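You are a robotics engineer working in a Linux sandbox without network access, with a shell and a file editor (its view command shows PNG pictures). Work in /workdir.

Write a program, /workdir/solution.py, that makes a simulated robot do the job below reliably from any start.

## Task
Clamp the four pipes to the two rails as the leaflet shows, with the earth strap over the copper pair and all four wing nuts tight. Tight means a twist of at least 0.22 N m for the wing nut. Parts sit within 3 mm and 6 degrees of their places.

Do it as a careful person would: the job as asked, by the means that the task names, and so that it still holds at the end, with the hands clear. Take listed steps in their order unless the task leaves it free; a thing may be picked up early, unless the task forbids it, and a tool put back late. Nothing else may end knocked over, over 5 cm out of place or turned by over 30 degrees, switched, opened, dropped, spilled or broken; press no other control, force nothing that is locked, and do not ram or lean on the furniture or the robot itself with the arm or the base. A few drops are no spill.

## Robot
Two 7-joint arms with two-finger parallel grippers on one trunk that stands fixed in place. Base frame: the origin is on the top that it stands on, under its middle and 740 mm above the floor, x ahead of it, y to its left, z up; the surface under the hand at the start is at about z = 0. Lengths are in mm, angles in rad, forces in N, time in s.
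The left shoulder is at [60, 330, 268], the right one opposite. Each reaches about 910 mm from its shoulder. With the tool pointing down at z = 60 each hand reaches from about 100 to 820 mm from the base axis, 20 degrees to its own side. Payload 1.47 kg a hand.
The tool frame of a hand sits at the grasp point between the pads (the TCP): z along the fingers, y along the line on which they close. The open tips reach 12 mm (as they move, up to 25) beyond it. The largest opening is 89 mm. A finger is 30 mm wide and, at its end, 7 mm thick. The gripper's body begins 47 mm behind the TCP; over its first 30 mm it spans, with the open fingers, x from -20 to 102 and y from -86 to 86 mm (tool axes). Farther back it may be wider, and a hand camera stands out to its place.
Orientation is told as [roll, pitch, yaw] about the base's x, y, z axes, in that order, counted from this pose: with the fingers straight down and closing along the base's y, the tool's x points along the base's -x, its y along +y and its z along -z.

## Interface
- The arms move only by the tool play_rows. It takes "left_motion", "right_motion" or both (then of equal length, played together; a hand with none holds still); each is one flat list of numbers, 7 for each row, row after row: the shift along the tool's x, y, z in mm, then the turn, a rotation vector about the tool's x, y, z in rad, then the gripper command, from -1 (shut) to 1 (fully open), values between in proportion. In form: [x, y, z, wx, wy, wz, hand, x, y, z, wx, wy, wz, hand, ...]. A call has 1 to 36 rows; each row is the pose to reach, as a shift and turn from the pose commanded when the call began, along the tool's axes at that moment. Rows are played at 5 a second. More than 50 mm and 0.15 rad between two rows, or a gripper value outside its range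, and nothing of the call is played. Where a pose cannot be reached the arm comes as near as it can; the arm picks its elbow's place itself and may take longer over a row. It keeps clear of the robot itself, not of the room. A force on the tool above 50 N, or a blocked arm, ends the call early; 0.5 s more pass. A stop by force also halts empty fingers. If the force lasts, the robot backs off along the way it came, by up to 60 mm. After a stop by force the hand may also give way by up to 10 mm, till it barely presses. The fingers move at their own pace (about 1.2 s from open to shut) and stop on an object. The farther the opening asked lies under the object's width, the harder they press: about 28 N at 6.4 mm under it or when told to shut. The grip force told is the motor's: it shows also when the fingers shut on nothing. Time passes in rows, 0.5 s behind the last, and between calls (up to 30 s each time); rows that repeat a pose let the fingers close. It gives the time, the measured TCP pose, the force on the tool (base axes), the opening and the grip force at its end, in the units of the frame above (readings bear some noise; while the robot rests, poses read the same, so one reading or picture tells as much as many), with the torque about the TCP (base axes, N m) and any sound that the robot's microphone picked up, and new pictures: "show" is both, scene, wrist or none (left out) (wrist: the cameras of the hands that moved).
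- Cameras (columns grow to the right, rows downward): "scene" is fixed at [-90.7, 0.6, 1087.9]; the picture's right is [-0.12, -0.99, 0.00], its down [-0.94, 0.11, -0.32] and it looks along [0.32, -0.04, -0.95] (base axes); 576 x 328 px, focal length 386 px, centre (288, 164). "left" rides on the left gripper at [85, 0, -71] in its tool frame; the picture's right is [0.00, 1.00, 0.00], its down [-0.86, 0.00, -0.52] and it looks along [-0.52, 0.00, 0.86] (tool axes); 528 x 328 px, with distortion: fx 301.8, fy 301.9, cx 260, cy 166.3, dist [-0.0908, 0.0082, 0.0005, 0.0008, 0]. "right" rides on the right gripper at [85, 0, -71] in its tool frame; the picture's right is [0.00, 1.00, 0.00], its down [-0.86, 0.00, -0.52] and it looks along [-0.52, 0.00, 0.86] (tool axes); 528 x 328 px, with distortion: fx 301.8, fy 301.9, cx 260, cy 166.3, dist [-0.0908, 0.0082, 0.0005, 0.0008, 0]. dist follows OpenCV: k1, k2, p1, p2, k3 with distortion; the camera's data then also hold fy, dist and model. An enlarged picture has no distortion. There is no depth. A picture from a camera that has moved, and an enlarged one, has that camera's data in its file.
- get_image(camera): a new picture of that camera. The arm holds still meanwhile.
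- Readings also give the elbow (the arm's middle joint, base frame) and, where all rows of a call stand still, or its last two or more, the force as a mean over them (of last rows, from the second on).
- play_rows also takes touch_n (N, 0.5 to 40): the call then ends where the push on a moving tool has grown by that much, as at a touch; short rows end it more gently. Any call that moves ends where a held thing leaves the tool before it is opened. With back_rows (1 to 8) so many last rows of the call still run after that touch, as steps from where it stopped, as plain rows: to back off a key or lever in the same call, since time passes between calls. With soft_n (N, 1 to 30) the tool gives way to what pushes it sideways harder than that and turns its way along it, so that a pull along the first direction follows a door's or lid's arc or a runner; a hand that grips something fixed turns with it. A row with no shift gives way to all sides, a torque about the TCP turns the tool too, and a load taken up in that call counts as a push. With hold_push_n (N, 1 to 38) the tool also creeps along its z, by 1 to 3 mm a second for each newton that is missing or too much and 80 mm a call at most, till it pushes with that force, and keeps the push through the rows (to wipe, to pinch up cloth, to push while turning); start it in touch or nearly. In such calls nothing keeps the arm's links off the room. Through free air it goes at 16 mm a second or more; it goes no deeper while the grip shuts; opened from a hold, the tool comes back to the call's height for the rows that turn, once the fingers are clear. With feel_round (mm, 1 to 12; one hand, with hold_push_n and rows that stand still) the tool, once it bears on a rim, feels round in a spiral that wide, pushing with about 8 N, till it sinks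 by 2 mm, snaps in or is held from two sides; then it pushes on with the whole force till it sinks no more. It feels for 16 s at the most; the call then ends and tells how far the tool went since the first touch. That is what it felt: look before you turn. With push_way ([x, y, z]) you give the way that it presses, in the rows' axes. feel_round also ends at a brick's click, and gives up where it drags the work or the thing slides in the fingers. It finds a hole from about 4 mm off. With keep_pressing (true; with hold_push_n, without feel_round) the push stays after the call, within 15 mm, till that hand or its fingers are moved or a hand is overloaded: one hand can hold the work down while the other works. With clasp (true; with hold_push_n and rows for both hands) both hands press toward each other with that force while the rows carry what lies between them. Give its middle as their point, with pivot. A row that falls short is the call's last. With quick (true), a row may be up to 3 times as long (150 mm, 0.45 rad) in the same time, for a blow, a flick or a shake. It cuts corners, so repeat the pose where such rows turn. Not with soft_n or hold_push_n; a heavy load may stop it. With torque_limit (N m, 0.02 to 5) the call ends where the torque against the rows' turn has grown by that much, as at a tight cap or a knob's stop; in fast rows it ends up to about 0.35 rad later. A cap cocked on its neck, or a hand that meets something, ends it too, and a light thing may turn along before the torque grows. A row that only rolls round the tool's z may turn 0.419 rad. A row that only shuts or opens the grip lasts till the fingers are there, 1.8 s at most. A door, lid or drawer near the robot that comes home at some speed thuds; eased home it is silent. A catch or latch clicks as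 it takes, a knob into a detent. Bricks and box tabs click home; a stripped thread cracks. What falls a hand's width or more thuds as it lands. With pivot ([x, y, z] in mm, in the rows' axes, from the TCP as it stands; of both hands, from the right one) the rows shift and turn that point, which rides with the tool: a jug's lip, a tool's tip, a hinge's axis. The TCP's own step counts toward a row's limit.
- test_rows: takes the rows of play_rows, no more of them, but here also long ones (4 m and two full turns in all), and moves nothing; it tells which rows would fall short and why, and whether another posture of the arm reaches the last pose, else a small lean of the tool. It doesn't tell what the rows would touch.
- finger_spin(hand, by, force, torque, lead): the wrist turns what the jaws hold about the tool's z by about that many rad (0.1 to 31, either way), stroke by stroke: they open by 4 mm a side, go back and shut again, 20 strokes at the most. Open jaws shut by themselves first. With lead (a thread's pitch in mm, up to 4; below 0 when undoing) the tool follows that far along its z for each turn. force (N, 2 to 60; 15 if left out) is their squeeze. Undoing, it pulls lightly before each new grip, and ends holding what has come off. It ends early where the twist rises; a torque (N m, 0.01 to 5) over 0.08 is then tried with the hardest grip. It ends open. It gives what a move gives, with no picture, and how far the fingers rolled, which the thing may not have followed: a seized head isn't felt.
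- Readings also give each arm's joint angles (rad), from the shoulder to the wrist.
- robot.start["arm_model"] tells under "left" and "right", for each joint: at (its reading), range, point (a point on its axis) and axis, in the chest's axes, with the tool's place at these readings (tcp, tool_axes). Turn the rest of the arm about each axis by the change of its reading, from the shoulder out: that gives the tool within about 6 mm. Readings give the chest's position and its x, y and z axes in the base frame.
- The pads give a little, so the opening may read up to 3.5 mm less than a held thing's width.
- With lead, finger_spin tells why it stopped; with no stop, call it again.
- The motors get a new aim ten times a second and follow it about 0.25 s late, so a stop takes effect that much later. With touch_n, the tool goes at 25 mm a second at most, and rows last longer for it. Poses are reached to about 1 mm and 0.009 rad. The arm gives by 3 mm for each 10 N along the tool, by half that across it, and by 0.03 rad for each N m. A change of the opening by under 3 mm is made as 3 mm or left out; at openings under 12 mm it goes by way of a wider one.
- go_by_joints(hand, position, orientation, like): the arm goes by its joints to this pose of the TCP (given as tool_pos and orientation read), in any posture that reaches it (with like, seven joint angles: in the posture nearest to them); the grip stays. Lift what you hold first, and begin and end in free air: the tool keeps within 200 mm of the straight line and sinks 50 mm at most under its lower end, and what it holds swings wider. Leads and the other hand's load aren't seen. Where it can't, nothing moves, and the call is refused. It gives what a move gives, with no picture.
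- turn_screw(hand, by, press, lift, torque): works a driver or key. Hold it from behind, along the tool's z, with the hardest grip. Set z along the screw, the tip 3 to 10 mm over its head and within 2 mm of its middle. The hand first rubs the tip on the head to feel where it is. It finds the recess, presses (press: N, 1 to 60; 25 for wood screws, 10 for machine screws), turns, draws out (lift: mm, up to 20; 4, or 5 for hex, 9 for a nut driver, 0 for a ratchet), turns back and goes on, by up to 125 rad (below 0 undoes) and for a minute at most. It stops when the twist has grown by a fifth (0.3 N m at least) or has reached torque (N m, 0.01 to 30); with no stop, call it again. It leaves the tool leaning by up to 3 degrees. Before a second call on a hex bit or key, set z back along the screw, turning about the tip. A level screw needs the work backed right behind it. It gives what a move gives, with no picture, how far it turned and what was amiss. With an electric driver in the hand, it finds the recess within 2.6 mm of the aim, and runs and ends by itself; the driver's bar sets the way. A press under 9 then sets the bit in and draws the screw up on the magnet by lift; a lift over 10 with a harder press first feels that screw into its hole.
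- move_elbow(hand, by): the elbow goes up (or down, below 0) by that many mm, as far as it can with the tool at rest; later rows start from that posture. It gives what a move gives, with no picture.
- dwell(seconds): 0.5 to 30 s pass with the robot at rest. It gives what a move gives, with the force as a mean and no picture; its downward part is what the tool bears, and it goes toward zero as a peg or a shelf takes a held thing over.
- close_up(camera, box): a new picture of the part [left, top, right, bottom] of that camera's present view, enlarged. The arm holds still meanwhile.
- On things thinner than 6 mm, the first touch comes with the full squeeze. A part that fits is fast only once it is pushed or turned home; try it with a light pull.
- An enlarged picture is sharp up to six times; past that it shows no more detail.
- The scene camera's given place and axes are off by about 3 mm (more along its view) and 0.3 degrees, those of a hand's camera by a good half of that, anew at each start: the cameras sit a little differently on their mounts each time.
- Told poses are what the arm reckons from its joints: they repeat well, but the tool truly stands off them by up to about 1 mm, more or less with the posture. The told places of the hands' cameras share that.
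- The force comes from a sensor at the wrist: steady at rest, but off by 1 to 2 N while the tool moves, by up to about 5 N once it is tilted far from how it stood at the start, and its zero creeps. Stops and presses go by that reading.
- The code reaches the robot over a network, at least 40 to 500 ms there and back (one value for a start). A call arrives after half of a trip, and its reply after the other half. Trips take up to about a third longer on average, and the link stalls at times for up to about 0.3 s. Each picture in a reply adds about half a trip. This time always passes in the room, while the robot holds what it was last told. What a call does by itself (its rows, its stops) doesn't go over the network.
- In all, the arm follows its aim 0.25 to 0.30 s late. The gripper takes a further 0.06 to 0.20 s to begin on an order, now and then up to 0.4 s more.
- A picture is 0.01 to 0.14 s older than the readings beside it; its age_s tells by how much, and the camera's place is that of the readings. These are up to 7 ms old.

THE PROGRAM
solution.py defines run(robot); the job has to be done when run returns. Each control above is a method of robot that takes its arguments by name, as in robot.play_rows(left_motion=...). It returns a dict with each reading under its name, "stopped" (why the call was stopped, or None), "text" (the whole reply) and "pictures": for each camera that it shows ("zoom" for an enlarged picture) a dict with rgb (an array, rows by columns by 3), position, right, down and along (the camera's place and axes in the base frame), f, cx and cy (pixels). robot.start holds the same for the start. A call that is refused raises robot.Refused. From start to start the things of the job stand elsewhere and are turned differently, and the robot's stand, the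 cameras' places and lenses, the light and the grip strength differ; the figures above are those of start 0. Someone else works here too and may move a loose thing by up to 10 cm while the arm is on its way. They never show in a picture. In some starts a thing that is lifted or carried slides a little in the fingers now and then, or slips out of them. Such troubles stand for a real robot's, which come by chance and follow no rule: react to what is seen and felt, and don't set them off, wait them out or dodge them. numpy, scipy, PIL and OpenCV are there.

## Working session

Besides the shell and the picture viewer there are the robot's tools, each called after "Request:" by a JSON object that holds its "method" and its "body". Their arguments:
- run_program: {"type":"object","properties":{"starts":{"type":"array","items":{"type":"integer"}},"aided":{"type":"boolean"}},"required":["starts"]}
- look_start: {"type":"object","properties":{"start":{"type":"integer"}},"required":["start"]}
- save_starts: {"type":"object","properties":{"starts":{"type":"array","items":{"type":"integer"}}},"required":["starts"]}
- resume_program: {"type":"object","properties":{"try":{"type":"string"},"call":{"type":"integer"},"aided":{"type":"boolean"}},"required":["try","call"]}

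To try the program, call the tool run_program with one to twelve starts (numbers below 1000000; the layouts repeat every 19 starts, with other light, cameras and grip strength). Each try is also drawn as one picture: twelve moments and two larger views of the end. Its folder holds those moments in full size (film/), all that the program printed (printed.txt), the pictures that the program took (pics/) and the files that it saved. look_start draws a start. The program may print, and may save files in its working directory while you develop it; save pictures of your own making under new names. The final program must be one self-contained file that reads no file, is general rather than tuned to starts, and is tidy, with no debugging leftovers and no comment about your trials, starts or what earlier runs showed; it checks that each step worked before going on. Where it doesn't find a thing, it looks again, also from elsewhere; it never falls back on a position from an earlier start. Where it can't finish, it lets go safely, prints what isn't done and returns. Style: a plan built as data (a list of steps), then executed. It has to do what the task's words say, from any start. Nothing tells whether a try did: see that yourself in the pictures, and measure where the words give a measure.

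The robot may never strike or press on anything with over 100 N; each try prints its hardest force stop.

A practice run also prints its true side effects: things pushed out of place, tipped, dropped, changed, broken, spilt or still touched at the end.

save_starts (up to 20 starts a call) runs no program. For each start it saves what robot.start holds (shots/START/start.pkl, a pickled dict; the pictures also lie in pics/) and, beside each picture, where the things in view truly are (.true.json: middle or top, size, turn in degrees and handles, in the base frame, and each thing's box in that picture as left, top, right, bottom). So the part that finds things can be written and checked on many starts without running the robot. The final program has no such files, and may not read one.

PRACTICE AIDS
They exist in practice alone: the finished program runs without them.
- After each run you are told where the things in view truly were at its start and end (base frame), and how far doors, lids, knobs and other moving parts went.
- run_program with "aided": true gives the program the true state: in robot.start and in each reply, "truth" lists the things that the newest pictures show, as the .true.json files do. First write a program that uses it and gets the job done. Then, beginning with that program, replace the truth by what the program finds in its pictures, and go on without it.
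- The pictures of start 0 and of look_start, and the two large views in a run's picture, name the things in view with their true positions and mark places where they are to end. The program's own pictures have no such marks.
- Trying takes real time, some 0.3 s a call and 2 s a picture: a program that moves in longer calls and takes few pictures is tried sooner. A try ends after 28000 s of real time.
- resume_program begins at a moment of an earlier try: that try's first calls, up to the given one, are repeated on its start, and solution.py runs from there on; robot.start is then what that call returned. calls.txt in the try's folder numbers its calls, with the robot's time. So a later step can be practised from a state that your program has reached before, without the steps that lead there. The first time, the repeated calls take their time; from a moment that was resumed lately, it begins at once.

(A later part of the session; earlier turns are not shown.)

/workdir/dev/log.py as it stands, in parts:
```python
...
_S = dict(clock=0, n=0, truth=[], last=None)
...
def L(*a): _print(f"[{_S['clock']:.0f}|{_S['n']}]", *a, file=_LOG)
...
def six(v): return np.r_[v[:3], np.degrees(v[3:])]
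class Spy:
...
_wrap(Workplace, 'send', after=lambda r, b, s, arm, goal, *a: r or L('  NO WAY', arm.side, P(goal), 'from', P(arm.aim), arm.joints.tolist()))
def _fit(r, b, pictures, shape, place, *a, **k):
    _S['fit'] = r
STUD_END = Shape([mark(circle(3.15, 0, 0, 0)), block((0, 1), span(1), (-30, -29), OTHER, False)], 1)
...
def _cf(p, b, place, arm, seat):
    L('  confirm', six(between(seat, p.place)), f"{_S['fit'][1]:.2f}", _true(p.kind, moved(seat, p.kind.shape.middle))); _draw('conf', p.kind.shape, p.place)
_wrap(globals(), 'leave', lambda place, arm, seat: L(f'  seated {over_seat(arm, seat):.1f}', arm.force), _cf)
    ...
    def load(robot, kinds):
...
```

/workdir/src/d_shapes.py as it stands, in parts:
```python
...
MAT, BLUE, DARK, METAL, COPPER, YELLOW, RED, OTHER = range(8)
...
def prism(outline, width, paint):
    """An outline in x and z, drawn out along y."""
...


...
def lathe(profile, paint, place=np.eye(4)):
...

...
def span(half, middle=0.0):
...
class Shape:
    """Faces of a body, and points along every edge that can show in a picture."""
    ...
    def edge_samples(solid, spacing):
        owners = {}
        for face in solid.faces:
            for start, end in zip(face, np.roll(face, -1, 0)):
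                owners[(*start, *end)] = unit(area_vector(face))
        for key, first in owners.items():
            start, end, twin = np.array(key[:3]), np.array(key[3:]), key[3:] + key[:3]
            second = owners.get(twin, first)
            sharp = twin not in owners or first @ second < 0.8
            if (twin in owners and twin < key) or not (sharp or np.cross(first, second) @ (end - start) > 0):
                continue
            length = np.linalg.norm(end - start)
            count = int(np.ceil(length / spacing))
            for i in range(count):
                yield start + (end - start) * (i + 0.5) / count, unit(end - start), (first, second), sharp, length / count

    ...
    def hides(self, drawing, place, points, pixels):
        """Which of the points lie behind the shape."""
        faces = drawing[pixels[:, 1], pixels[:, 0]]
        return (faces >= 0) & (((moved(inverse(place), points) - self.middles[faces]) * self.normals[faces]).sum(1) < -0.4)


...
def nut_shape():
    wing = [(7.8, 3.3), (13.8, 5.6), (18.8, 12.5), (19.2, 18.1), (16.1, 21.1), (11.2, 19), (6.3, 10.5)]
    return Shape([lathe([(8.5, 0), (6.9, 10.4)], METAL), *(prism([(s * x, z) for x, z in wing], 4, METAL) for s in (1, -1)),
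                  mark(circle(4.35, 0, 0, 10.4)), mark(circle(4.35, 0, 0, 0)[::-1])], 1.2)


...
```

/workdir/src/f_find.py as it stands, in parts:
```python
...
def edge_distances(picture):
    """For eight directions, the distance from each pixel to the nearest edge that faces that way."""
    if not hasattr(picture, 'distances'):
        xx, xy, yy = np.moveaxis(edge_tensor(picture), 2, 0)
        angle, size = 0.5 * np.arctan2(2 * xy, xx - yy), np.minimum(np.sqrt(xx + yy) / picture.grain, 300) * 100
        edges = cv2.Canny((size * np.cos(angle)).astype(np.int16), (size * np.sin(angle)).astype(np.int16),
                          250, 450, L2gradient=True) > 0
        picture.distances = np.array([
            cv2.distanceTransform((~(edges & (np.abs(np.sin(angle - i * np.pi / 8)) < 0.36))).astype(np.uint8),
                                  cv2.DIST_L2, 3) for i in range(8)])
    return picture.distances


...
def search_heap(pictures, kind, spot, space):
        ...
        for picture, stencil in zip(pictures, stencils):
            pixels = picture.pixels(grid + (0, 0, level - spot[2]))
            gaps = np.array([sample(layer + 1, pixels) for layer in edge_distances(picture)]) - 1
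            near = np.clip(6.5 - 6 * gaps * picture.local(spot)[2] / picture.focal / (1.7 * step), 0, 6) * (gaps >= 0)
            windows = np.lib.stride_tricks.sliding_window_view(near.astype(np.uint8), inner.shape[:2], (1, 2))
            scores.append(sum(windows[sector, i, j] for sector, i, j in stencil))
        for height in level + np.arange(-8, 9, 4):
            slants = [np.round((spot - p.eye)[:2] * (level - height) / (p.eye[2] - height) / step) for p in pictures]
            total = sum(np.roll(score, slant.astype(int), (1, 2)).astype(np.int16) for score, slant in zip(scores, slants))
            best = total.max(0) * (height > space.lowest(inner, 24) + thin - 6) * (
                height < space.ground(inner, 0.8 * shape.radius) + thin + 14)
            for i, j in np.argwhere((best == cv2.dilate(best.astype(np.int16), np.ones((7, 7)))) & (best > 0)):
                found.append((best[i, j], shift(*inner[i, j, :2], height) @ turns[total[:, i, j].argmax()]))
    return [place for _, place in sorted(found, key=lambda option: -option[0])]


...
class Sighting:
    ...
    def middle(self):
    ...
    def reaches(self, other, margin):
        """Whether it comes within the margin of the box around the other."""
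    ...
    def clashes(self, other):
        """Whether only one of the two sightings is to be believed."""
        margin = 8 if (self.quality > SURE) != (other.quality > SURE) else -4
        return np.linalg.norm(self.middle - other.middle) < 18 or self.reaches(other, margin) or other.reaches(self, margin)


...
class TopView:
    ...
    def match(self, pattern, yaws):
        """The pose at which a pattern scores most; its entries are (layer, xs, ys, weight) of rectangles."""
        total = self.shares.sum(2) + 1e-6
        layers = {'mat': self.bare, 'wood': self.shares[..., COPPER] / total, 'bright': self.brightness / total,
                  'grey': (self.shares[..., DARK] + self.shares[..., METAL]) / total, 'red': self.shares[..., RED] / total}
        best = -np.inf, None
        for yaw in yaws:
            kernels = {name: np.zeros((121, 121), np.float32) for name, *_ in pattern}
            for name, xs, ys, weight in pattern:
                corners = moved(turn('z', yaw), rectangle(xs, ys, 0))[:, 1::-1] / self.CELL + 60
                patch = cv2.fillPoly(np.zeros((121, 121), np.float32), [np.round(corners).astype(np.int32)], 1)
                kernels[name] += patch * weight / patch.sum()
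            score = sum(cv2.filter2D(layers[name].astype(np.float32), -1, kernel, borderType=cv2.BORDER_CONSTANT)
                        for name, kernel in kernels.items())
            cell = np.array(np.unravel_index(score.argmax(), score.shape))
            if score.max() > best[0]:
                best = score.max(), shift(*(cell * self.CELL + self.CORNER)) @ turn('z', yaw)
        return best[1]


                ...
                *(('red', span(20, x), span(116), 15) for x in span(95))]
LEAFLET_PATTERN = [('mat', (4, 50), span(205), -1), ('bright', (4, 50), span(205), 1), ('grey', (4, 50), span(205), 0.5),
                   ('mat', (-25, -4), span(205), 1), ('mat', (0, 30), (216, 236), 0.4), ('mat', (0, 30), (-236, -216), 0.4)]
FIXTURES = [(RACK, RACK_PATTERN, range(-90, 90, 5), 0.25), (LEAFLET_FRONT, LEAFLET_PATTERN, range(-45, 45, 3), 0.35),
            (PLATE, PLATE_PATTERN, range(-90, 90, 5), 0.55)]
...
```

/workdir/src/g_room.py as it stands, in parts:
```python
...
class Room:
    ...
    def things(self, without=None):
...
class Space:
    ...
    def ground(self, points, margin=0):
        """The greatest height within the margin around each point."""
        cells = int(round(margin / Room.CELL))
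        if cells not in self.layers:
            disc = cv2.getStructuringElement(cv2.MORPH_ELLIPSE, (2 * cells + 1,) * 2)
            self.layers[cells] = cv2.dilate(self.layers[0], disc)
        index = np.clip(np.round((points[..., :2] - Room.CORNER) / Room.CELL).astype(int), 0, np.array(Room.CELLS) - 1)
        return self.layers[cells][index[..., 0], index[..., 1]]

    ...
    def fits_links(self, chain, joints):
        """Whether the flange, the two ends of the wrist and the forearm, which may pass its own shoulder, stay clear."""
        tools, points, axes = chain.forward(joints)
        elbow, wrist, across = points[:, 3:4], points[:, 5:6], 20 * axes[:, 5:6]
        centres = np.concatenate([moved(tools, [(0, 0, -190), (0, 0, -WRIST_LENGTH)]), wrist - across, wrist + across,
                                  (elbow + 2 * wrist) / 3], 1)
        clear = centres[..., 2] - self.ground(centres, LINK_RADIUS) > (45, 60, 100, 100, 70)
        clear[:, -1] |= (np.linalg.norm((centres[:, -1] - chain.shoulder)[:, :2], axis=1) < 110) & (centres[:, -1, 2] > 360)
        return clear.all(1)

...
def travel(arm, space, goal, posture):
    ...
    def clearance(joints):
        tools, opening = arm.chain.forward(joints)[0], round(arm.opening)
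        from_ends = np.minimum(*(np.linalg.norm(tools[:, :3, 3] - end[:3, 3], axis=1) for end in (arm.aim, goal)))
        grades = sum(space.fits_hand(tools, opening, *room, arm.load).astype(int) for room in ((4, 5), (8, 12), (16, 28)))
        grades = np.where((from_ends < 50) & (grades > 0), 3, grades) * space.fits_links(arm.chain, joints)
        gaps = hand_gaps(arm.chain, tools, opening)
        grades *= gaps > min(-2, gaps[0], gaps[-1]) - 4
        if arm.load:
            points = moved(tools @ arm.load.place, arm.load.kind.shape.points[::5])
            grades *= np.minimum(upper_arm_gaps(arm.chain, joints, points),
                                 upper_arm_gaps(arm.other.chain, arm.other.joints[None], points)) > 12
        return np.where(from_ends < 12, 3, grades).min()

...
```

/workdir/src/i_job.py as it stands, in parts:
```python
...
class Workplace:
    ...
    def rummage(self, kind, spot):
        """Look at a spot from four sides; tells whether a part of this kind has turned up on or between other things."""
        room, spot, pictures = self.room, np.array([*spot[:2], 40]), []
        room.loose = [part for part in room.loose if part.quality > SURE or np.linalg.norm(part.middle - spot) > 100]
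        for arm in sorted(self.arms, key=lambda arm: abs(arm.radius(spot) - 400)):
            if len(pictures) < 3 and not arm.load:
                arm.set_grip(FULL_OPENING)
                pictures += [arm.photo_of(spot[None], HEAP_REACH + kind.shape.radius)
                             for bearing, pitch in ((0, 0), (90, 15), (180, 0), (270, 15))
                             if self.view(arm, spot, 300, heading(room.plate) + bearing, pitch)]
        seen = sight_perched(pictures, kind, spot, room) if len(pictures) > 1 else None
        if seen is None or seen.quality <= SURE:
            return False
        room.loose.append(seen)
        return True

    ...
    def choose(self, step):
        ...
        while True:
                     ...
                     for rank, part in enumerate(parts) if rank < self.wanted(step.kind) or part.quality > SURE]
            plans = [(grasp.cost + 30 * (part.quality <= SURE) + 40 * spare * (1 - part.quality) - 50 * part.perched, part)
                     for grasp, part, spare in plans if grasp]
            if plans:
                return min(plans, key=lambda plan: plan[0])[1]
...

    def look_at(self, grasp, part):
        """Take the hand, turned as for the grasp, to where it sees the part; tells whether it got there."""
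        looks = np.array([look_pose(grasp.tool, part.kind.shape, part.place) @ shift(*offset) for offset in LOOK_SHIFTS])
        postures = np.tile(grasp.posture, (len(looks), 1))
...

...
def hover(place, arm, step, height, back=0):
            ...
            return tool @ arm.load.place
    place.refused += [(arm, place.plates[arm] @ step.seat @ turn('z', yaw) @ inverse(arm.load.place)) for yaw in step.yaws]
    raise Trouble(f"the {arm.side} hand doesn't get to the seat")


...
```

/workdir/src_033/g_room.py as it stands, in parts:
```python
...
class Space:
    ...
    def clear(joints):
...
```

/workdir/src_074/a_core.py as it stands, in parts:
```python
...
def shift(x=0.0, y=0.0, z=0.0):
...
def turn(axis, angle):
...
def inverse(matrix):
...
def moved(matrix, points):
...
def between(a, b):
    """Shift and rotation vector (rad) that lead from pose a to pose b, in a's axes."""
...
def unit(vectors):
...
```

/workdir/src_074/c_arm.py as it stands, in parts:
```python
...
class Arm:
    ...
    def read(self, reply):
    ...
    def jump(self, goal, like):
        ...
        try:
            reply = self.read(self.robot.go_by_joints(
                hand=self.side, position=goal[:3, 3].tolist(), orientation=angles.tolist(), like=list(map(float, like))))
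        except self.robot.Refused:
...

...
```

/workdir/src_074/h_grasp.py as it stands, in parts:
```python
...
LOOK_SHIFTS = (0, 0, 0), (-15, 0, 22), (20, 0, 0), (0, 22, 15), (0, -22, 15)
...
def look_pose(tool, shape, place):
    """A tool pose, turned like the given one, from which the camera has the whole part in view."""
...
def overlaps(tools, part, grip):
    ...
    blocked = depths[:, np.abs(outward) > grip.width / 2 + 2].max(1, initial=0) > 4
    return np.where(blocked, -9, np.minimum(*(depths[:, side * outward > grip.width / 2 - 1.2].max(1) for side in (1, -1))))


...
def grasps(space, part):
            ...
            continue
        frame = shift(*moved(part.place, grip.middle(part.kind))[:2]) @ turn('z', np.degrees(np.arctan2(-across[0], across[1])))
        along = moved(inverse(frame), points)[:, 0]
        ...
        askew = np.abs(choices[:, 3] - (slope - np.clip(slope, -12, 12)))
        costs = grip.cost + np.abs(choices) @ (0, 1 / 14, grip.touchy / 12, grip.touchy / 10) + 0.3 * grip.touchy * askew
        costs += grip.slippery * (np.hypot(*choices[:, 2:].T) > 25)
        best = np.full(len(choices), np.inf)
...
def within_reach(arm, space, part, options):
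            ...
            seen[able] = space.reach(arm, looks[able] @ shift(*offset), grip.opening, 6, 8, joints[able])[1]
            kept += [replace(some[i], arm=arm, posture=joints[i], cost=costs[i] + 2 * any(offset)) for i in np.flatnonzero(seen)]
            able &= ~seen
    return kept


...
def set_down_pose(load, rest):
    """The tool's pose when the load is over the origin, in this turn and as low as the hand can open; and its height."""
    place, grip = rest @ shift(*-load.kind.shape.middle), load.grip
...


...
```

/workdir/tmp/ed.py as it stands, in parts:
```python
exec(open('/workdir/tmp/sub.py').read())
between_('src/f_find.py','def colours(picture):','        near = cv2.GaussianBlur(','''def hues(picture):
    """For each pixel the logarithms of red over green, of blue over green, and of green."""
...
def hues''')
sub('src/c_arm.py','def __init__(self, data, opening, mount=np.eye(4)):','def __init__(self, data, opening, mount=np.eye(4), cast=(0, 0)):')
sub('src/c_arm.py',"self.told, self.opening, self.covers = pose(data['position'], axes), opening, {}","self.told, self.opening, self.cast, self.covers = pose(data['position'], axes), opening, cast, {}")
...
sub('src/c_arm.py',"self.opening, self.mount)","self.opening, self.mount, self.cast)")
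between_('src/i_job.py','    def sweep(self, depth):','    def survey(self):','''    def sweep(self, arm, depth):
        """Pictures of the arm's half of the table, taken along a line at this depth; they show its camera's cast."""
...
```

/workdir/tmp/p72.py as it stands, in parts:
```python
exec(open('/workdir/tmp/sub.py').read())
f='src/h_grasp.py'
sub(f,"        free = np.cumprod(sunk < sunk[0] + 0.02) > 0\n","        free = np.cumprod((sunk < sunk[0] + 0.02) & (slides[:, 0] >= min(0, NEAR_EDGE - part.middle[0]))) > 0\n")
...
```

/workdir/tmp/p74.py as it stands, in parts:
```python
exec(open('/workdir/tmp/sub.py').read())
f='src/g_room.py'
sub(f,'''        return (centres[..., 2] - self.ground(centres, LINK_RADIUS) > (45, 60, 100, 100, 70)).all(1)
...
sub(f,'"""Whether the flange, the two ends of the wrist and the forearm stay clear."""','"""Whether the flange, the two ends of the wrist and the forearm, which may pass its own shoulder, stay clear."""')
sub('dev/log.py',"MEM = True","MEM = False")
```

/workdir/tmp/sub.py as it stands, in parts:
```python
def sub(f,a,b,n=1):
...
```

```bash
cd /workdir; python3 - <<'EOF'
exec(open('/workdir/tmp/sub.py').read())
sub('src/c_arm.py',"""            reply = self.read(self.robot.go_by_joints(
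                hand=self.side, position=goal[:3, 3].tolist(), orientation=angles.tolist(), like=list(map(float, like))))""",
"""            reply = self.read(self.robot.go_by_joints(hand=self.side, position=goal[:3, 3].tolist(),
                                                      orientation=angles.tolist(), like=list(map(float, like))))""")
sub('src/d_shapes.py',"""                yield start + (end - start) * (i + 0.5) / count, unit(end - start), (first, second), sharp, length / count""",
"""                point = start + (end - start) * (i + 0.5) / count
                yield point, unit(end - start), (first, second), sharp, length / count""")
sub('src/d_shapes.py',"""        return (faces >= 0) & (((moved(inverse(place), points) - self.middles[faces]) * self.normals[faces]).sum(1) < -0.4)""",
"""        heights = ((moved(inverse(place), points) - self.middles[faces]) * self.normals[faces]).sum(1)
        return (faces >= 0) & (heights < -0.4)""")
sub('src/d_shapes.py',"""    return Shape([lathe([(8.5, 0), (6.9, 10.4)], METAL), *(prism([(s * x, z) for x, z in wing], 4, METAL) for s in (1, -1)),
""","""    wings = [prism([(side * x, z) for x, z in wing], 4, METAL) for side in (1, -1)]
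    return Shape([lathe([(8.5, 0), (6.9, 10.4)], METAL), *wings,
""")
sub('src/f_find.py',"""astype(np.int16) for score, slant in zip(scores, slants))""","""astype(np.int16)
                        for score, slant in zip(scores, slants))""")
sub('src/f_find.py',"""        return np.linalg.norm(self.middle - other.middle) < 18 or self.reaches(other, margin) or other.reaches(self, margin)""",
"""        close = np.linalg.norm(self.middle - other.middle) < 18
        return close or self.reaches(other, margin) or other.reaches(self, margin)""")
sub('src/f_find.py',"""/ total, 'red': self.shares[..., RED] / total}""","""/ total,
                  'red': self.shares[..., RED] / total}""")
sub('src/f_find.py',"""('bright', (4, 50), span(205), 1), ('grey', (4, 50), span(205), 0.5),
                   ('mat', (-25, -4), span(205), 1), ('mat', (0, 30), (216, 236), 0.4), ('mat', (0, 30), (-236, -216), 0.4)]""",
"""('bright', (4, 50), span(205), 1),
                   ('grey', (4, 50), span(205), 0.5), ('mat', (-25, -4), span(205), 1),
                   ('mat', (0, 30), (216, 236), 0.4), ('mat', (0, 30), (-236, -216), 0.4)]""")
sub('src/g_room.py','''"""Whether the flange, the two ends of the wrist and the forearm, which may pass its own shoulder, stay clear."""''','''"""Whether the flange, both ends of the wrist and the forearm, which may pass its own shoulder, stay clear."""''')
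sub('src/g_room.py',"""        clear[:, -1] |= (np.linalg.norm((centres[:, -1] - chain.shoulder)[:, :2], axis=1) < 110) & (centres[:, -1, 2] > 360)""",
"""        forearm = centres[:, -1]
        clear[:, -1] |= (np.linalg.norm((forearm - chain.shoulder)[:, :2], axis=1) < 110) & (forearm[:, 2] > 360)""")
sub('src/g_room.py',""".astype(int) for room in ((4, 5), (8, 12), (16, 28)))""",""".astype(int)
                     for room in ((4, 5), (8, 12), (16, 28)))""")
sub('src/h_grasp.py',"""    return np.where(blocked, -9, np.minimum(*(depths[:, side * outward > grip.width / 2 - 1.2].max(1) for side in (1, -1))))""",
"""    sides = [depths[:, side * outward > grip.width / 2 - 1.2].max(1) for side in (1, -1)]
    return np.where(blocked, -9, np.minimum(*sides))""")
sub('src/h_grasp.py',"""        frame = shift(*moved(part.place, grip.middle(part.kind))[:2]) @ turn('z', np.degrees(np.arctan2(-across[0], across[1])))""",
"""        bearing = np.degrees(np.arctan2(-across[0], across[1]))
        frame = shift(*moved(part.place, grip.middle(part.kind))[:2]) @ turn('z', bearing)""")
sub('src/h_grasp.py',""" + 0.3 * grip.touchy * askew
        costs += grip.slippery""","""
        costs += 0.3 * grip.touchy * askew + grip.slippery""")
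sub('src/h_grasp.py',"""2 * any(offset)) for i in np.flatnonzero(seen)]""","""2 * any(offset))
                     for i in np.flatnonzero(seen)]""")
sub('src/h_grasp.py','''"""The tool's pose when the load is over the origin, in this turn and as low as the hand can open; and its height."""''','''"""The tool's pose with the load over the origin, in this turn and as low as the hand can open; and its height."""''')
sub('src/i_job.py','''"""Look at a spot from four sides; tells whether a part of this kind has turned up on or between other things."""''','''"""Look at a spot from four sides; tells whether a part of this kind turns up on or between other things."""''')
sub('src/i_job.py',"""40 * spare * (1 - part.quality) - 50 * part.perched, part)
                     for grasp, part, spare in plans if grasp]""","""40 * spare * (1 - part.quality) - 50 * part.perched,
                      part) for grasp, part, spare in plans if grasp]""")
sub('src/i_job.py',"""        looks = np.array([look_pose(grasp.tool, part.kind.shape, part.place) @ shift(*offset) for offset in LOOK_SHIFTS])""",
"""        straight = look_pose(grasp.tool, part.kind.shape, part.place)
        looks = np.array([straight @ shift(*offset) for offset in LOOK_SHIFTS])""")
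sub('src/i_job.py',"""@ inverse(arm.load.place)) for yaw in step.yaws]
    raise""","""@ inverse(arm.load.place))
                      for yaw in step.yaws]
    raise""")
s=open('dev/log.py').read()
s=s.replace("""def _fit(r, b, pictures, shape, place, *a, **k):
    _S['fit'] = r""","""def _fit(r, b, pictures, shape, place, *a, **k):
    _S['fit'] = r; _S['fits'] = _S.get('fits', [])[-8:] + [r]""")
s=s.replace("""L('  confirm', six(between(seat, p.place)), f"{_S['fit'][1]:.2f}",""","""L('  confirm', six(between(seat, p.place)), f"{max(b for q, b in _S['fits'] if q is p.place):.2f}",""")
open('dev/log.py','w').write(s)
EOF
awk 'length>120{print FILENAME":"FNR": "$0}' src/*.py; cp -r src src_078; tmp/mk.sh log
```

```text
2713 solution.py
```

Request:
{"method": "run_program", "body": {"starts": [261,263,264,265,266,267,268,269,270,271]}}

```text
start 261: the program ran to its end; ended at 1597 s after 922 calls; force stops 0; side effects: none; picture: runs/078_start261/film.png
truly, at the start (base frame, mm): small clamp saddle middle [204.0, -448.0, 11.0], turned 99.0 degrees; small clamp top middle [46.0, -604.0, 11.0], turned 65.0 degrees; hot copper pipe middle [340.0, 3.0, 17.0], turned -90.0 degrees; small clamp saddle middle [377.0, -429.0, 11.0], turned -3.0 degrees; small clamp top middle [476.0, -558.0, 11.0], turned 96.0 degrees; cold copper pipe middle [340.0, 53.0, 17.0], turned -90.0 degrees; large clamp saddle middle [186.0, -558.0, 14.0], turned -50.0 degrees; large clamp top middle [368.0, -510.0, 13.0], turned -53.0 degrees; waste pipe middle [340.0, 108.0, 22.0], turned -90.0 degrees; large clamp saddle middle [249.0, -690.0, 14.0], turned -144.0 degrees; large clamp top middle [424.0, -658.0, 13.0], turned -39.0 degrees; waste pipe middle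 [340.0, 169.0, 22.0], turned -90.0 degrees; earth strap middle [13.0, -132.0, 10.0], turned -57.0 degrees; wing nut middle [454.0, -160.0, 7.0], turned -32.0 degrees; wing nut middle [470.0, -383.0, 7.0], turned 149.0 degrees; leaflet middle [631.0, -294.0, 133.0], turned -84.0 degrees
truly, at the end (base frame, mm): small clamp saddle middle [406.0, -148.0, 32.0], turned -90.0 degrees; small clamp top middle [405.0, -148.0, 53.0], turned -90.0 degrees; hot copper pipe middle [341.0, -127.0, 43.0], turned -90.0 degrees; small clamp saddle middle [275.0, -148.0, 32.0], turned 90.0 degrees; small clamp top middle [276.0, -148.0, 54.0], turned -90.0 degrees; cold copper pipe middle [341.0, -169.0, 43.0], turned -90.0 degrees; large clamp saddle middle [405.0, -266.0, 35.0], turned 90.0 degrees; large clamp top middle [406.0, -266.0, 61.0], turned 90.0 degrees; waste pipe middle [340.0, -240.0, 48.0], turned -90.0 degrees; large clamp saddle middle [274.0, -266.0, 35.0], turned 90.0 degrees; large clamp top middle [276.0, -266.0, 61.0], turned 90.0 degrees; waste pipe middle [340.0, -292.0, 48.0], turned -90.0 degrees; earth strap middle [340.0, -148.0, 74.0], turned 0.0 degrees; wing nut middle [405.0, -266.0, 84.0], turned 77.0 degrees; wing nut middle [405.0, -148.0, 77.0], turned 24.0 degrees; wing nut middle [275.0, -266.0, 84.0], turned -95.0 degrees
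end 1596.8 922

start 263: the program ran to its end; ended at 1393 s after 856 calls; force stops 0; side effects: none; picture: runs/078_start263/film.png
truly, at the start (base frame, mm): small clamp saddle middle [184.0, -528.0, 11.0], turned -35.0 degrees; small clamp top middle [528.0, -652.0, 11.0], turned -107.0 degrees; hot copper pipe middle [340.0, -97.0, 17.0], turned -90.0 degrees; small clamp saddle middle [351.0, -621.0, 11.0], turned -119.0 degrees; small clamp top middle [342.0, -523.0, 11.0], turned 72.0 degrees; cold copper pipe middle [340.0, -47.0, 17.0], turned -90.0 degrees; large clamp saddle middle [65.0, -689.0, 14.0], turned 171.0 degrees; large clamp top middle [321.0, -733.0, 13.0], turned -143.0 degrees; waste pipe middle [340.0, 8.0, 22.0], turned -90.0 degrees; large clamp saddle middle [53.0, -540.0, 14.0], turned -118.0 degrees; large clamp top middle [466.0, -543.0, 13.0], turned -81.0 degrees; waste pipe middle [340.0, 69.0, 22.0], turned -90.0 degrees; earth strap middle [161.0, -142.0, 10.0], turned 117.0 degrees; wing nut middle [105.0, -444.0, 7.0], turned 9.0 degrees; wing nut middle [480.0, -282.0, 7.0], turned -156.0 degrees; wing nut middle [195.0, -276.0, 7.0], turned 71.0 degrees
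truly, at the end (base frame, mm): small clamp saddle middle [406.0, -248.0, 32.0], turned 90.0 degrees; small clamp top middle [405.0, -248.0, 54.0], turned 90.0 degrees; hot copper pipe middle [341.0, -227.0, 43.0], turned -90.0 degrees; small clamp saddle middle [276.0, -248.0, 32.0], turned 90.0 degrees; small clamp top middle [275.0, -248.0, 53.0], turned -90.0 degrees; cold copper pipe middle [340.0, -269.0, 43.0], turned -90.0 degrees; large clamp saddle middle [405.0, -366.0, 35.0], turned 90.0 degrees; large clamp top middle [405.0, -367.0, 61.0], turned -90.0 degrees; waste pipe middle [340.0, -340.0, 48.0], turned -90.0 degrees; large clamp saddle middle [275.0, -366.0, 35.0], turned -90.0 degrees; large clamp top middle [275.0, -366.0, 61.0], turned -90.0 degrees; waste pipe middle [340.0, -392.0, 48.0], turned -90.0 degrees; earth strap middle [340.0, -249.0, 74.0], turned -180.0 degrees; wing nut middle [405.0, -366.0, 84.0], turned 133.0 degrees; wing nut middle [275.0, -248.0, 77.0], turned 15.0 degrees; wing nut middle [405.0, -248.0, 77.0], turned 119.0 degrees
end 1392.7 855

start 264: the program ran to its end; ended at 1569 s after 856 calls; force stops 0; side effects: none; picture: runs/078_start264/film.png
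truly, at the start (base frame, mm): small clamp saddle middle [453.0, -598.0, 11.0], turned 4.0 degrees; small clamp top middle [465.0, -743.0, 11.0], turned -166.0 degrees; hot copper pipe middle [340.0, -197.0, 17.0], turned -90.0 degrees; small clamp saddle middle [226.0, -641.0, 11.0], turned -19.0 degrees; small clamp top middle [311.0, -684.0, 11.0], turned -106.0 degrees; cold copper pipe middle [340.0, -147.0, 17.0], turned -90.0 degrees; large clamp saddle middle [57.0, -519.0, 14.0], turned -43.0 degrees; large clamp top middle [158.0, -835.0, 13.0], turned -68.0 degrees; waste pipe middle [340.0, -92.0, 22.0], turned -90.0 degrees; large clamp saddle middle [329.0, -795.0, 14.0], turned 110.0 degrees; large clamp top middle [426.0, -888.0, 13.0], turned -26.0 degrees; waste pipe middle [340.0, -31.0, 22.0], turned -90.0 degrees; wing nut middle [229.0, -515.0, 7.0], turned 55.0 degrees; wing nut middle [79.0, -739.0, 7.0], turned -66.0 degrees; wing nut middle [212.0, -296.0, 7.0], turned -86.0 degrees
truly, at the end (base frame, mm): small clamp saddle middle [405.0, -348.0, 32.0], turned -90.0 degrees; small clamp top middle [406.0, -348.0, 54.0], turned 90.0 degrees; hot copper pipe middle [340.0, -327.0, 43.0], turned -90.0 degrees; small clamp saddle middle [275.0, -348.0, 32.0], turned -90.0 degrees; small clamp top middle [276.0, -348.0, 53.0], turned -90.0 degrees; cold copper pipe middle [341.0, -369.0, 43.0], turned -90.0 degrees; large clamp saddle middle [405.0, -466.0, 35.0], turned 90.0 degrees; large clamp top middle [276.0, -466.0, 61.0], turned -90.0 degrees; waste pipe middle [341.0, -440.0, 48.0], turned -90.0 degrees; large clamp saddle middle [275.0, -466.0, 35.0], turned 90.0 degrees; large clamp top middle [406.0, -466.0, 61.0], turned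 -90.0 degrees; waste pipe middle [340.0, -492.0, 48.0], turned -90.0 degrees; earth strap middle [341.0, -349.0, 74.0], turned -180.0 degrees; wing nut middle [405.0, -348.0, 77.0], turned -58.0 degrees; wing nut middle [275.0, -466.0, 84.0], turned -102.0 degrees; wing nut middle [275.0, -348.0, 77.0], turned -171.0 degrees
end 1568.9 856

start 265: the program ran to its end; ended at 1573 s after 975 calls; force stops 0; side effects: none; picture: runs/078_start265/film.png
truly, at the start (base frame, mm): small clamp saddle middle [80.0, -181.0, 11.0], turned -139.0 degrees; small clamp top middle [367.0, -466.0, 11.0], turned 119.0 degrees; hot copper pipe middle [340.0, 3.0, 17.0], turned -90.0 degrees; small clamp saddle middle [212.0, -173.0, 11.0], turned 66.0 degrees; small clamp top middle [483.0, -655.0, 11.0], turned -87.0 degrees; cold copper pipe middle [340.0, 53.0, 17.0], turned -90.0 degrees; large clamp saddle middle [273.0, -531.0, 14.0], turned 104.0 degrees; large clamp top middle [522.0, -549.0, 13.0], turned 97.0 degrees; waste pipe middle [340.0, 108.0, 22.0], turned -90.0 degrees; large clamp saddle middle [226.0, -406.0, 14.0], turned -45.0 degrees; large clamp top middle [365.0, -604.0, 13.0], turned 153.0 degrees; waste pipe middle [340.0, 169.0, 22.0], turned -90.0 degrees; earth strap middle [74.0, 149.0, 10.0], turned 106.0 degrees; wing nut middle [36.0, -464.0, 7.0], turned 143.0 degrees; wing nut middle [118.0, -446.0, 7.0], turned -132.0 degrees; leaflet middle [575.0, -204.0, 133.0], turned -89.0 degrees
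truly, at the end (base frame, mm): small clamp saddle middle [276.0, -147.0, 32.0], turned 90.0 degrees; small clamp top middle [406.0, -147.0, 54.0], turned -90.0 degrees; hot copper pipe middle [341.0, -126.0, 43.0], turned -90.0 degrees; small clamp saddle middle [406.0, -147.0, 32.0], turned 90.0 degrees; small clamp top middle [276.0, -147.0, 53.0], turned 90.0 degrees; cold copper pipe middle [341.0, -168.0, 43.0], turned -90.0 degrees; large clamp saddle middle [275.0, -265.0, 35.0], turned -90.0 degrees; large clamp top middle [276.0, -265.0, 61.0], turned -90.0 degrees; waste pipe middle [341.0, -239.0, 48.0], turned -90.0 degrees; large clamp saddle middle [405.0, -265.0, 35.0], turned 90.0 degrees; large clamp top middle [406.0, -266.0, 61.0], turned -90.0 degrees; waste pipe middle [341.0, -291.0, 48.0], turned -90.0 degrees; earth strap middle [341.0, -148.0, 74.0], turned -179.0 degrees; wing nut middle [275.0, -148.0, 77.0], turned 169.0 degrees; wing nut middle [405.0, -148.0, 77.0], turned 122.0 degrees; wing nut middle [275.0, -266.0, 84.0], turned -94.0 degrees
end 1572.8 969

start 266: the program ran to its end; ended at 1784 s after 1022 calls; force stops 0; side effects: none; picture: runs/078_start266/film.png
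truly, at the start (base frame, mm): small clamp saddle middle [145.0, -121.0, 11.0], turned 8.0 degrees; small clamp top middle [332.0, -246.0, 11.0], turned 52.0 degrees; hot copper pipe middle [340.0, 203.0, 17.0], turned -90.0 degrees; small clamp saddle middle [230.0, -254.0, 11.0], turned 99.0 degrees; small clamp top middle [41.0, -119.0, 11.0], turned 77.0 degrees; cold copper pipe middle [340.0, 253.0, 17.0], turned -90.0 degrees; large clamp saddle middle [177.0, -467.0, 14.0], turned 122.0 degrees; large clamp top middle [375.0, -441.0, 13.0], turned -74.0 degrees; waste pipe middle [340.0, 308.0, 22.0], turned -90.0 degrees; large clamp saddle middle [248.0, -373.0, 14.0], turned -88.0 degrees; large clamp top middle [442.0, -229.0, 13.0], turned 57.0 degrees; waste pipe middle [340.0, 369.0, 22.0], turned -90.0 degrees; wing nut middle [421.0, 158.0, 7.0], turned -168.0 degrees; wing nut middle [451.0, 27.0, 7.0], turned 34.0 degrees; wing nut middle [29.0, -238.0, 7.0], turned 116.0 degrees; leaflet middle [630.0, 4.0, 133.0], turned -80.0 degrees
truly, at the end (base frame, mm): small clamp saddle middle [275.0, 53.0, 32.0], turned -90.0 degrees; small clamp top middle [274.0, 52.0, 54.0], turned 90.0 degrees; hot copper pipe middle [340.0, 74.0, 43.0], turned -90.0 degrees; small clamp saddle middle [405.0, 53.0, 32.0], turned 90.0 degrees; small clamp top middle [404.0, 53.0, 53.0], turned -90.0 degrees; cold copper pipe middle [340.0, 32.0, 43.0], turned -90.0 degrees; large clamp saddle middle [275.0, -65.0, 35.0], turned -90.0 degrees; large clamp top middle [274.0, -65.0, 61.0], turned 90.0 degrees; waste pipe middle [340.0, -91.0, 48.0], turned -90.0 degrees; large clamp saddle middle [405.0, -65.0, 35.0], turned 90.0 degrees; large clamp top middle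 [404.0, -65.0, 61.0], turned 90.0 degrees; waste pipe middle [340.0, -39.0, 48.0], turned -90.0 degrees; earth strap middle [339.0, 53.0, 74.0], turned 0.0 degrees; wing nut middle [405.0, 52.0, 77.0], turned -1.0 degrees; wing nut middle [275.0, -66.0, 84.0], turned -95.0 degrees; wing nut middle [275.0, 52.0, 77.0], turned -41.0 degrees
end 1783.8 1022

start 267: the program ran to its end; ended at 1663 s after 956 calls; force stops 0; side effects: none; picture: runs/078_start267/film.png
truly, at the start (base frame, mm): small clamp saddle middle [116.0, 172.0, 11.0], turned 14.0 degrees; small clamp top middle [116.0, 45.0, 11.0], turned 92.0 degrees; hot copper pipe middle [340.0, 403.0, 17.0], turned -90.0 degrees; small clamp saddle middle [86.0, -111.0, 11.0], turned 77.0 degrees; small clamp top middle [469.0, -119.0, 11.0], turned 47.0 degrees; cold copper pipe middle [340.0, 453.0, 17.0], turned -90.0 degrees; large clamp saddle middle [383.0, -41.0, 14.0], turned 112.0 degrees; large clamp top middle [564.0, -143.0, 13.0], turned -96.0 degrees; waste pipe middle [340.0, 508.0, 22.0], turned -90.0 degrees; large clamp saddle middle [452.0, -278.0, 14.0], turned 135.0 degrees; large clamp top middle [253.0, -107.0, 13.0], turned 117.0 degrees; waste pipe middle [340.0, 569.0, 22.0], turned -90.0 degrees; earth strap middle [143.0, 450.0, 10.0], turned 166.0 degrees; wing nut middle [160.0, 306.0, 7.0], turned -8.0 degrees; wing nut middle [185.0, 103.0, 7.0], turned -147.0 degrees; wing nut middle [139.0, 249.0, 7.0], turned -74.0 degrees
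truly, at the end (base frame, mm): small clamp saddle middle [405.0, 252.0, 32.0], turned 90.0 degrees; small clamp top middle [275.0, 252.0, 54.0], turned 90.0 degrees; hot copper pipe middle [341.0, 273.0, 43.0], turned -90.0 degrees; small clamp saddle middle [275.0, 252.0, 32.0], turned 90.0 degrees; small clamp top middle [404.0, 252.0, 53.0], turned 90.0 degrees; cold copper pipe middle [341.0, 231.0, 43.0], turned -90.0 degrees; large clamp saddle middle [275.0, 134.0, 35.0], turned 90.0 degrees; large clamp top middle [275.0, 134.0, 61.0], turned -90.0 degrees; waste pipe middle [341.0, 108.0, 48.0], turned -90.0 degrees; large clamp saddle middle [405.0, 134.0, 35.0], turned -90.0 degrees; large clamp top middle [405.0, 133.0, 61.0], turned 90.0 degrees; waste pipe middle [341.0, 160.0, 48.0], turned -90.0 degrees; earth strap middle [340.0, 252.0, 74.0], turned 0.0 degrees; wing nut middle [405.0, 252.0, 77.0], turned 15.0 degrees; wing nut middle [405.0, 134.0, 84.0], turned 47.0 degrees; wing nut middle [275.0, 252.0, 77.0], turned -72.0 degrees
end 1663.3 941

start 268: the program ran to its end; ended at 1432 s after 866 calls; force stops 0; side effects: none; picture: runs/078_start268/film.png
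truly, at the start (base frame, mm): small clamp saddle middle [153.0, 9.0, 11.0], turned 77.0 degrees; small clamp top middle [540.0, -45.0, 11.0], turned -38.0 degrees; hot copper pipe middle [340.0, 403.0, 17.0], turned -90.0 degrees; small clamp saddle middle [219.0, -183.0, 11.0], turned -22.0 degrees; small clamp top middle [286.0, -32.0, 11.0], turned 51.0 degrees; cold copper pipe middle [340.0, 453.0, 17.0], turned -90.0 degrees; large clamp saddle middle [441.0, -56.0, 14.0], turned 108.0 degrees; large clamp top middle [610.0, -133.0, 13.0], turned -8.0 degrees; waste pipe middle [340.0, 508.0, 22.0], turned -90.0 degrees; large clamp saddle middle [309.0, -302.0, 14.0], turned -31.0 degrees; large clamp top middle [426.0, -243.0, 13.0], turned 120.0 degrees; waste pipe middle [340.0, 569.0, 22.0], turned -90.0 degrees; earth strap middle [141.0, 485.0, 10.0], turned -66.0 degrees; wing nut middle [170.0, 112.0, 7.0], turned 152.0 degrees; wing nut middle [109.0, 167.0, 7.0], turned 28.0 degrees; wing nut middle [192.0, 257.0, 7.0], turned -173.0 degrees
truly, at the end (base frame, mm): small clamp saddle middle [406.0, 251.0, 32.0], turned 90.0 degrees; small clamp top middle [406.0, 252.0, 54.0], turned -90.0 degrees; hot copper pipe middle [340.0, 273.0, 43.0], turned -90.0 degrees; small clamp saddle middle [276.0, 251.0, 32.0], turned -90.0 degrees; small clamp top middle [275.0, 252.0, 54.0], turned 90.0 degrees; cold copper pipe middle [340.0, 231.0, 43.0], turned -90.0 degrees; large clamp saddle middle [275.0, 135.0, 35.0], turned 90.0 degrees; large clamp top middle [405.0, 135.0, 61.0], turned 90.0 degrees; waste pipe middle [341.0, 161.0, 48.0], turned -90.0 degrees; large clamp saddle middle [406.0, 134.0, 35.0], turned 90.0 degrees; large clamp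 top middle [275.0, 135.0, 61.0], turned -90.0 degrees; waste pipe middle [340.0, 109.0, 48.0], turned -90.0 degrees; earth strap middle [341.0, 253.0, 74.0], turned -180.0 degrees; wing nut middle [405.0, 252.0, 77.0], turned -45.0 degrees; wing nut middle [405.0, 134.0, 84.0], turned 75.0 degrees; wing nut middle [275.0, 252.0, 77.0], turned -57.0 degrees
end 1431.7 856

start 269: the program ran to its end; ended at 1382 s after 874 calls; force stops 0; side effects: none; picture: runs/078_start269/film.png
truly, at the start (base frame, mm): small clamp saddle middle [361.0, -427.0, 11.0], turned -91.0 degrees; small clamp top middle [106.0, -33.0, 11.0], turned 27.0 degrees; hot copper pipe middle [340.0, 203.0, 17.0], turned -90.0 degrees; small clamp saddle middle [178.0, -170.0, 11.0], turned -100.0 degrees; small clamp top middle [474.0, -243.0, 11.0], turned -82.0 degrees; cold copper pipe middle [340.0, 253.0, 17.0], turned -90.0 degrees; large clamp saddle middle [208.0, -319.0, 14.0], turned 15.0 degrees; large clamp top middle [543.0, -322.0, 13.0], turned -77.0 degrees; waste pipe middle [340.0, 308.0, 22.0], turned -90.0 degrees; large clamp top middle [439.0, -400.0, 13.0], turned 132.0 degrees; waste pipe middle [340.0, 369.0, 22.0], turned -90.0 degrees; earth strap middle [72.0, 144.0, 10.0], turned -104.0 degrees; wing nut middle [309.0, 151.0, 7.0], turned -65.0 degrees; wing nut middle [444.0, 159.0, 7.0], turned 16.0 degrees; wing nut middle [199.0, -78.0, 7.0], turned -53.0 degrees; wing nut middle [473.0, -126.0, 7.0], turned 43.0 degrees
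truly, at the end (base frame, mm): small clamp saddle middle [275.0, 52.0, 32.0], turned 90.0 degrees; small clamp top middle [405.0, 52.0, 54.0], turned 90.0 degrees; hot copper pipe middle [341.0, 73.0, 43.0], turned -90.0 degrees; small clamp saddle middle [405.0, 52.0, 32.0], turned -90.0 degrees; small clamp top middle [275.0, 52.0, 54.0], turned -90.0 degrees; cold copper pipe middle [340.0, 31.0, 43.0], turned -90.0 degrees; large clamp saddle middle [406.0, -66.0, 35.0], turned 90.0 degrees; large clamp top middle [276.0, -65.0, 61.0], turned 90.0 degrees; waste pipe middle [340.0, -40.0, 48.0], turned -90.0 degrees; large clamp saddle middle [275.0, -66.0, 35.0], turned -90.0 degrees; large clamp top middle [406.0, -66.0, 61.0], turned -90.0 degrees; waste pipe middle [341.0, -92.0, 48.0], turned -90.0 degrees; earth strap middle [341.0, 52.0, 74.0], turned -180.0 degrees; wing nut middle [405.0, -66.0, 84.0], turned -104.0 degrees; wing nut middle [275.0, -66.0, 84.0], turned -92.0 degrees; wing nut middle [275.0, 52.0, 77.0], turned -55.0 degrees
end 1382.4 869

start 270: the program ran to its end; ended at 1617 s after 982 calls; force stops 0; side effects: none; picture: runs/078_start270/film.png
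truly, at the start (base frame, mm): small clamp saddle middle [86.0, 109.0, 11.0], turned 176.0 degrees; small clamp top middle [244.0, -19.0, 11.0], turned 97.0 degrees; hot copper pipe middle [340.0, 403.0, 17.0], turned -90.0 degrees; small clamp saddle middle [174.0, 213.0, 11.0], turned 149.0 degrees; small clamp top middle [186.0, -203.0, 11.0], turned -86.0 degrees; cold copper pipe middle [340.0, 453.0, 17.0], turned -90.0 degrees; large clamp saddle middle [140.0, -26.0, 14.0], turned -99.0 degrees; large clamp top middle [403.0, -200.0, 13.0], turned -85.0 degrees; waste pipe middle [340.0, 508.0, 22.0], turned -90.0 degrees; large clamp saddle middle [334.0, -250.0, 14.0], turned -114.0 degrees; large clamp top middle [527.0, -92.0, 13.0], turned -22.0 degrees; waste pipe middle [340.0, 569.0, 22.0], turned -90.0 degrees; wing nut middle [174.0, 133.0, 7.0], turned 62.0 degrees; wing nut middle [468.0, 254.0, 7.0], turned 159.0 degrees; wing nut middle [76.0, 222.0, 7.0], turned 93.0 degrees; leaflet middle [643.0, 188.0, 133.0], turned -86.0 degrees
truly, at the end (base frame, mm): small clamp saddle middle [276.0, 251.0, 32.0], turned 90.0 degrees; small clamp top middle [275.0, 252.0, 54.0], turned 90.0 degrees; hot copper pipe middle [340.0, 273.0, 43.0], turned -90.0 degrees; small clamp saddle middle [405.0, 252.0, 32.0], turned -90.0 degrees; small clamp top middle [406.0, 252.0, 53.0], turned -90.0 degrees; cold copper pipe middle [341.0, 231.0, 43.0], turned -90.0 degrees; large clamp saddle middle [406.0, 134.0, 35.0], turned -90.0 degrees; large clamp top middle [405.0, 134.0, 61.0], turned 90.0 degrees; waste pipe middle [340.0, 160.0, 48.0], turned -90.0 degrees; large clamp saddle middle [275.0, 134.0, 35.0], turned -90.0 degrees; large clamp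 top middle [275.0, 134.0, 61.0], turned 90.0 degrees; waste pipe middle [341.0, 108.0, 48.0], turned -90.0 degrees; earth strap middle [339.0, 253.0, 74.0], turned 0.0 degrees; wing nut middle [275.0, 252.0, 77.0], turned 132.0 degrees; wing nut middle [275.0, 134.0, 84.0], turned -97.0 degrees; wing nut middle [405.0, 252.0, 77.0], turned -162.0 degrees
end 1617.3 970

start 271: the program ran to its end; ended at 1718 s after 967 calls; force stops 0; side effects: none; picture: runs/078_start271/film.png
truly, at the start (base frame, mm): small clamp saddle middle [94.0, 88.0, 11.0], turned 179.0 degrees; small clamp top middle [143.0, -33.0, 11.0], turned -49.0 degrees; hot copper pipe middle [340.0, 303.0, 17.0], turned -90.0 degrees; small clamp saddle middle [238.0, -129.0, 11.0], turned -36.0 degrees; small clamp top middle [614.0, -203.0, 11.0], turned -65.0 degrees; cold copper pipe middle [340.0, 353.0, 17.0], turned -90.0 degrees; large clamp saddle middle [103.0, -153.0, 14.0], turned -60.0 degrees; large clamp top middle [380.0, -107.0, 13.0], turned 170.0 degrees; waste pipe middle [340.0, 408.0, 22.0], turned -90.0 degrees; large clamp saddle middle [251.0, -381.0, 14.0], turned -97.0 degrees; large clamp top middle [407.0, -324.0, 13.0], turned 108.0 degrees; waste pipe middle [340.0, 469.0, 22.0], turned -90.0 degrees; earth strap middle [150.0, 248.0, 10.0], turned -4.0 degrees; wing nut middle [35.0, 176.0, 7.0], turned -54.0 degrees; wing nut middle [135.0, 175.0, 7.0], turned 30.0 degrees; wing nut middle [447.0, 4.0, 7.0], turned -2.0 degrees
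truly, at the end (base frame, mm): small clamp saddle middle [406.0, 153.0, 32.0], turned -90.0 degrees; small clamp top middle [276.0, 152.0, 53.0], turned -90.0 degrees; hot copper pipe middle [341.0, 174.0, 43.0], turned -90.0 degrees; small clamp saddle middle [275.0, 152.0, 32.0], turned 90.0 degrees; small clamp top middle [406.0, 153.0, 54.0], turned 90.0 degrees; cold copper pipe middle [341.0, 132.0, 43.0], turned -90.0 degrees; large clamp saddle middle [276.0, 35.0, 35.0], turned -90.0 degrees; large clamp top middle [275.0, 35.0, 61.0], turned -90.0 degrees; waste pipe middle [341.0, 61.0, 48.0], turned -90.0 degrees; large clamp saddle middle [406.0, 34.0, 35.0], turned 90.0 degrees; large clamp top middle [405.0, 35.0, 61.0], turned -90.0 degrees; waste pipe middle [341.0, 9.0, 48.0], turned -90.0 degrees; earth strap middle [340.0, 151.0, 74.0], turned -180.0 degrees; wing nut middle [405.0, 34.0, 84.0], turned 32.0 degrees; wing nut middle [275.0, 34.0, 84.0], turned 84.0 degrees; wing nut middle [405.0, 152.0, 77.0], turned 124.0 degrees
end 1718.0 961
```

```bash
cd /workdir; python3 tmp/rep.py 078 | cut -c1-200; grep -h "confirm" runs/078*/log.txt | awk '{print $NF}' | sort -n | head -5
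```

```text
== 078_start261 done 23 [1597|922] END cpu 114.326797018 rss 244 picks 22 noway 0 search 2 feel 3
   [280|196] room beside the plate: the wing nut can't be pushed that way 
== 078_start263 done 23 [1393|855] END cpu 87.677109579 rss 241 picks 22 noway 0 search 1 feel 0
   [188|133] large saddle on the near rail: the fingers shut on 0 mm instead of 30 mm 
   [223|165] large saddle on the far rail: the large saddle isn't where it was seen 
== 078_start264 done 23 [1569|856] END cpu 89.473560199 rss 237 picks 22 noway 0 search 1 feel 1
== 078_start265 done 23 [1573|969] END cpu 109.622045807 rss 245 picks 22 noway 0 search 3 feel 2
   [111|69] small saddle on the near rail: the fingers shut on 0 mm instead of 30 mm 
   [142|99] small saddle on the far rail: the small saddle isn't where it was seen 
== 078_start266 done 23 [1784|1022] END cpu 144.241485112 rss 24 picks 25 noway 0 search 4 feel 0
   [220|162] large saddle on the far rail: the fingers shut on 0 mm instead of 30 mm 
   [228|165] large saddle on the far rail: the large saddle isn't where it was seen 
== 078_start267 done 23 [1663|941] END cpu 126.435989911 rss 239 picks 23 noway 0 search 0 feel 0
== 078_start268 done 23 [1432|856] END cpu 91.570090262 rss 239 picks 22 noway 0 search 1 feel 0
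   [116|70] small saddle on the near rail: the fingers shut on 0 mm instead of 30 mm 
   [152|103] small saddle on the far rail: the small saddle isn't where it was seen 
== 078_start269 done 23 [1382|869] END cpu 92.837009886 rss 242 picks 21 noway 0 search 1 feel 3
== 078_start270 done 23 [1617|970] END cpu 125.895497072 rss 345 picks 26 noway 0 search 3 feel 0
   [122|75] small saddle on the near rail: the small saddle slipped out of the fingers 
   [601|455] large top on the far rail: the large top slipped out of the fingers 
   [1115|732] wing nut on the near large top: the wing nut slipped out of the fingers 
== 078_start271 done 23 [1718|961] END cpu 98.252926164 rss 247 picks 23 noway 0 search 2 feel 2
   [574|410] large top on the far rail: the fingers shut on 0 mm instead of 30 mm 
   [580|413] large top on the far rail: the large top isn't where it was seen 
0.71
0.73
0.74
0.74
0.74
```

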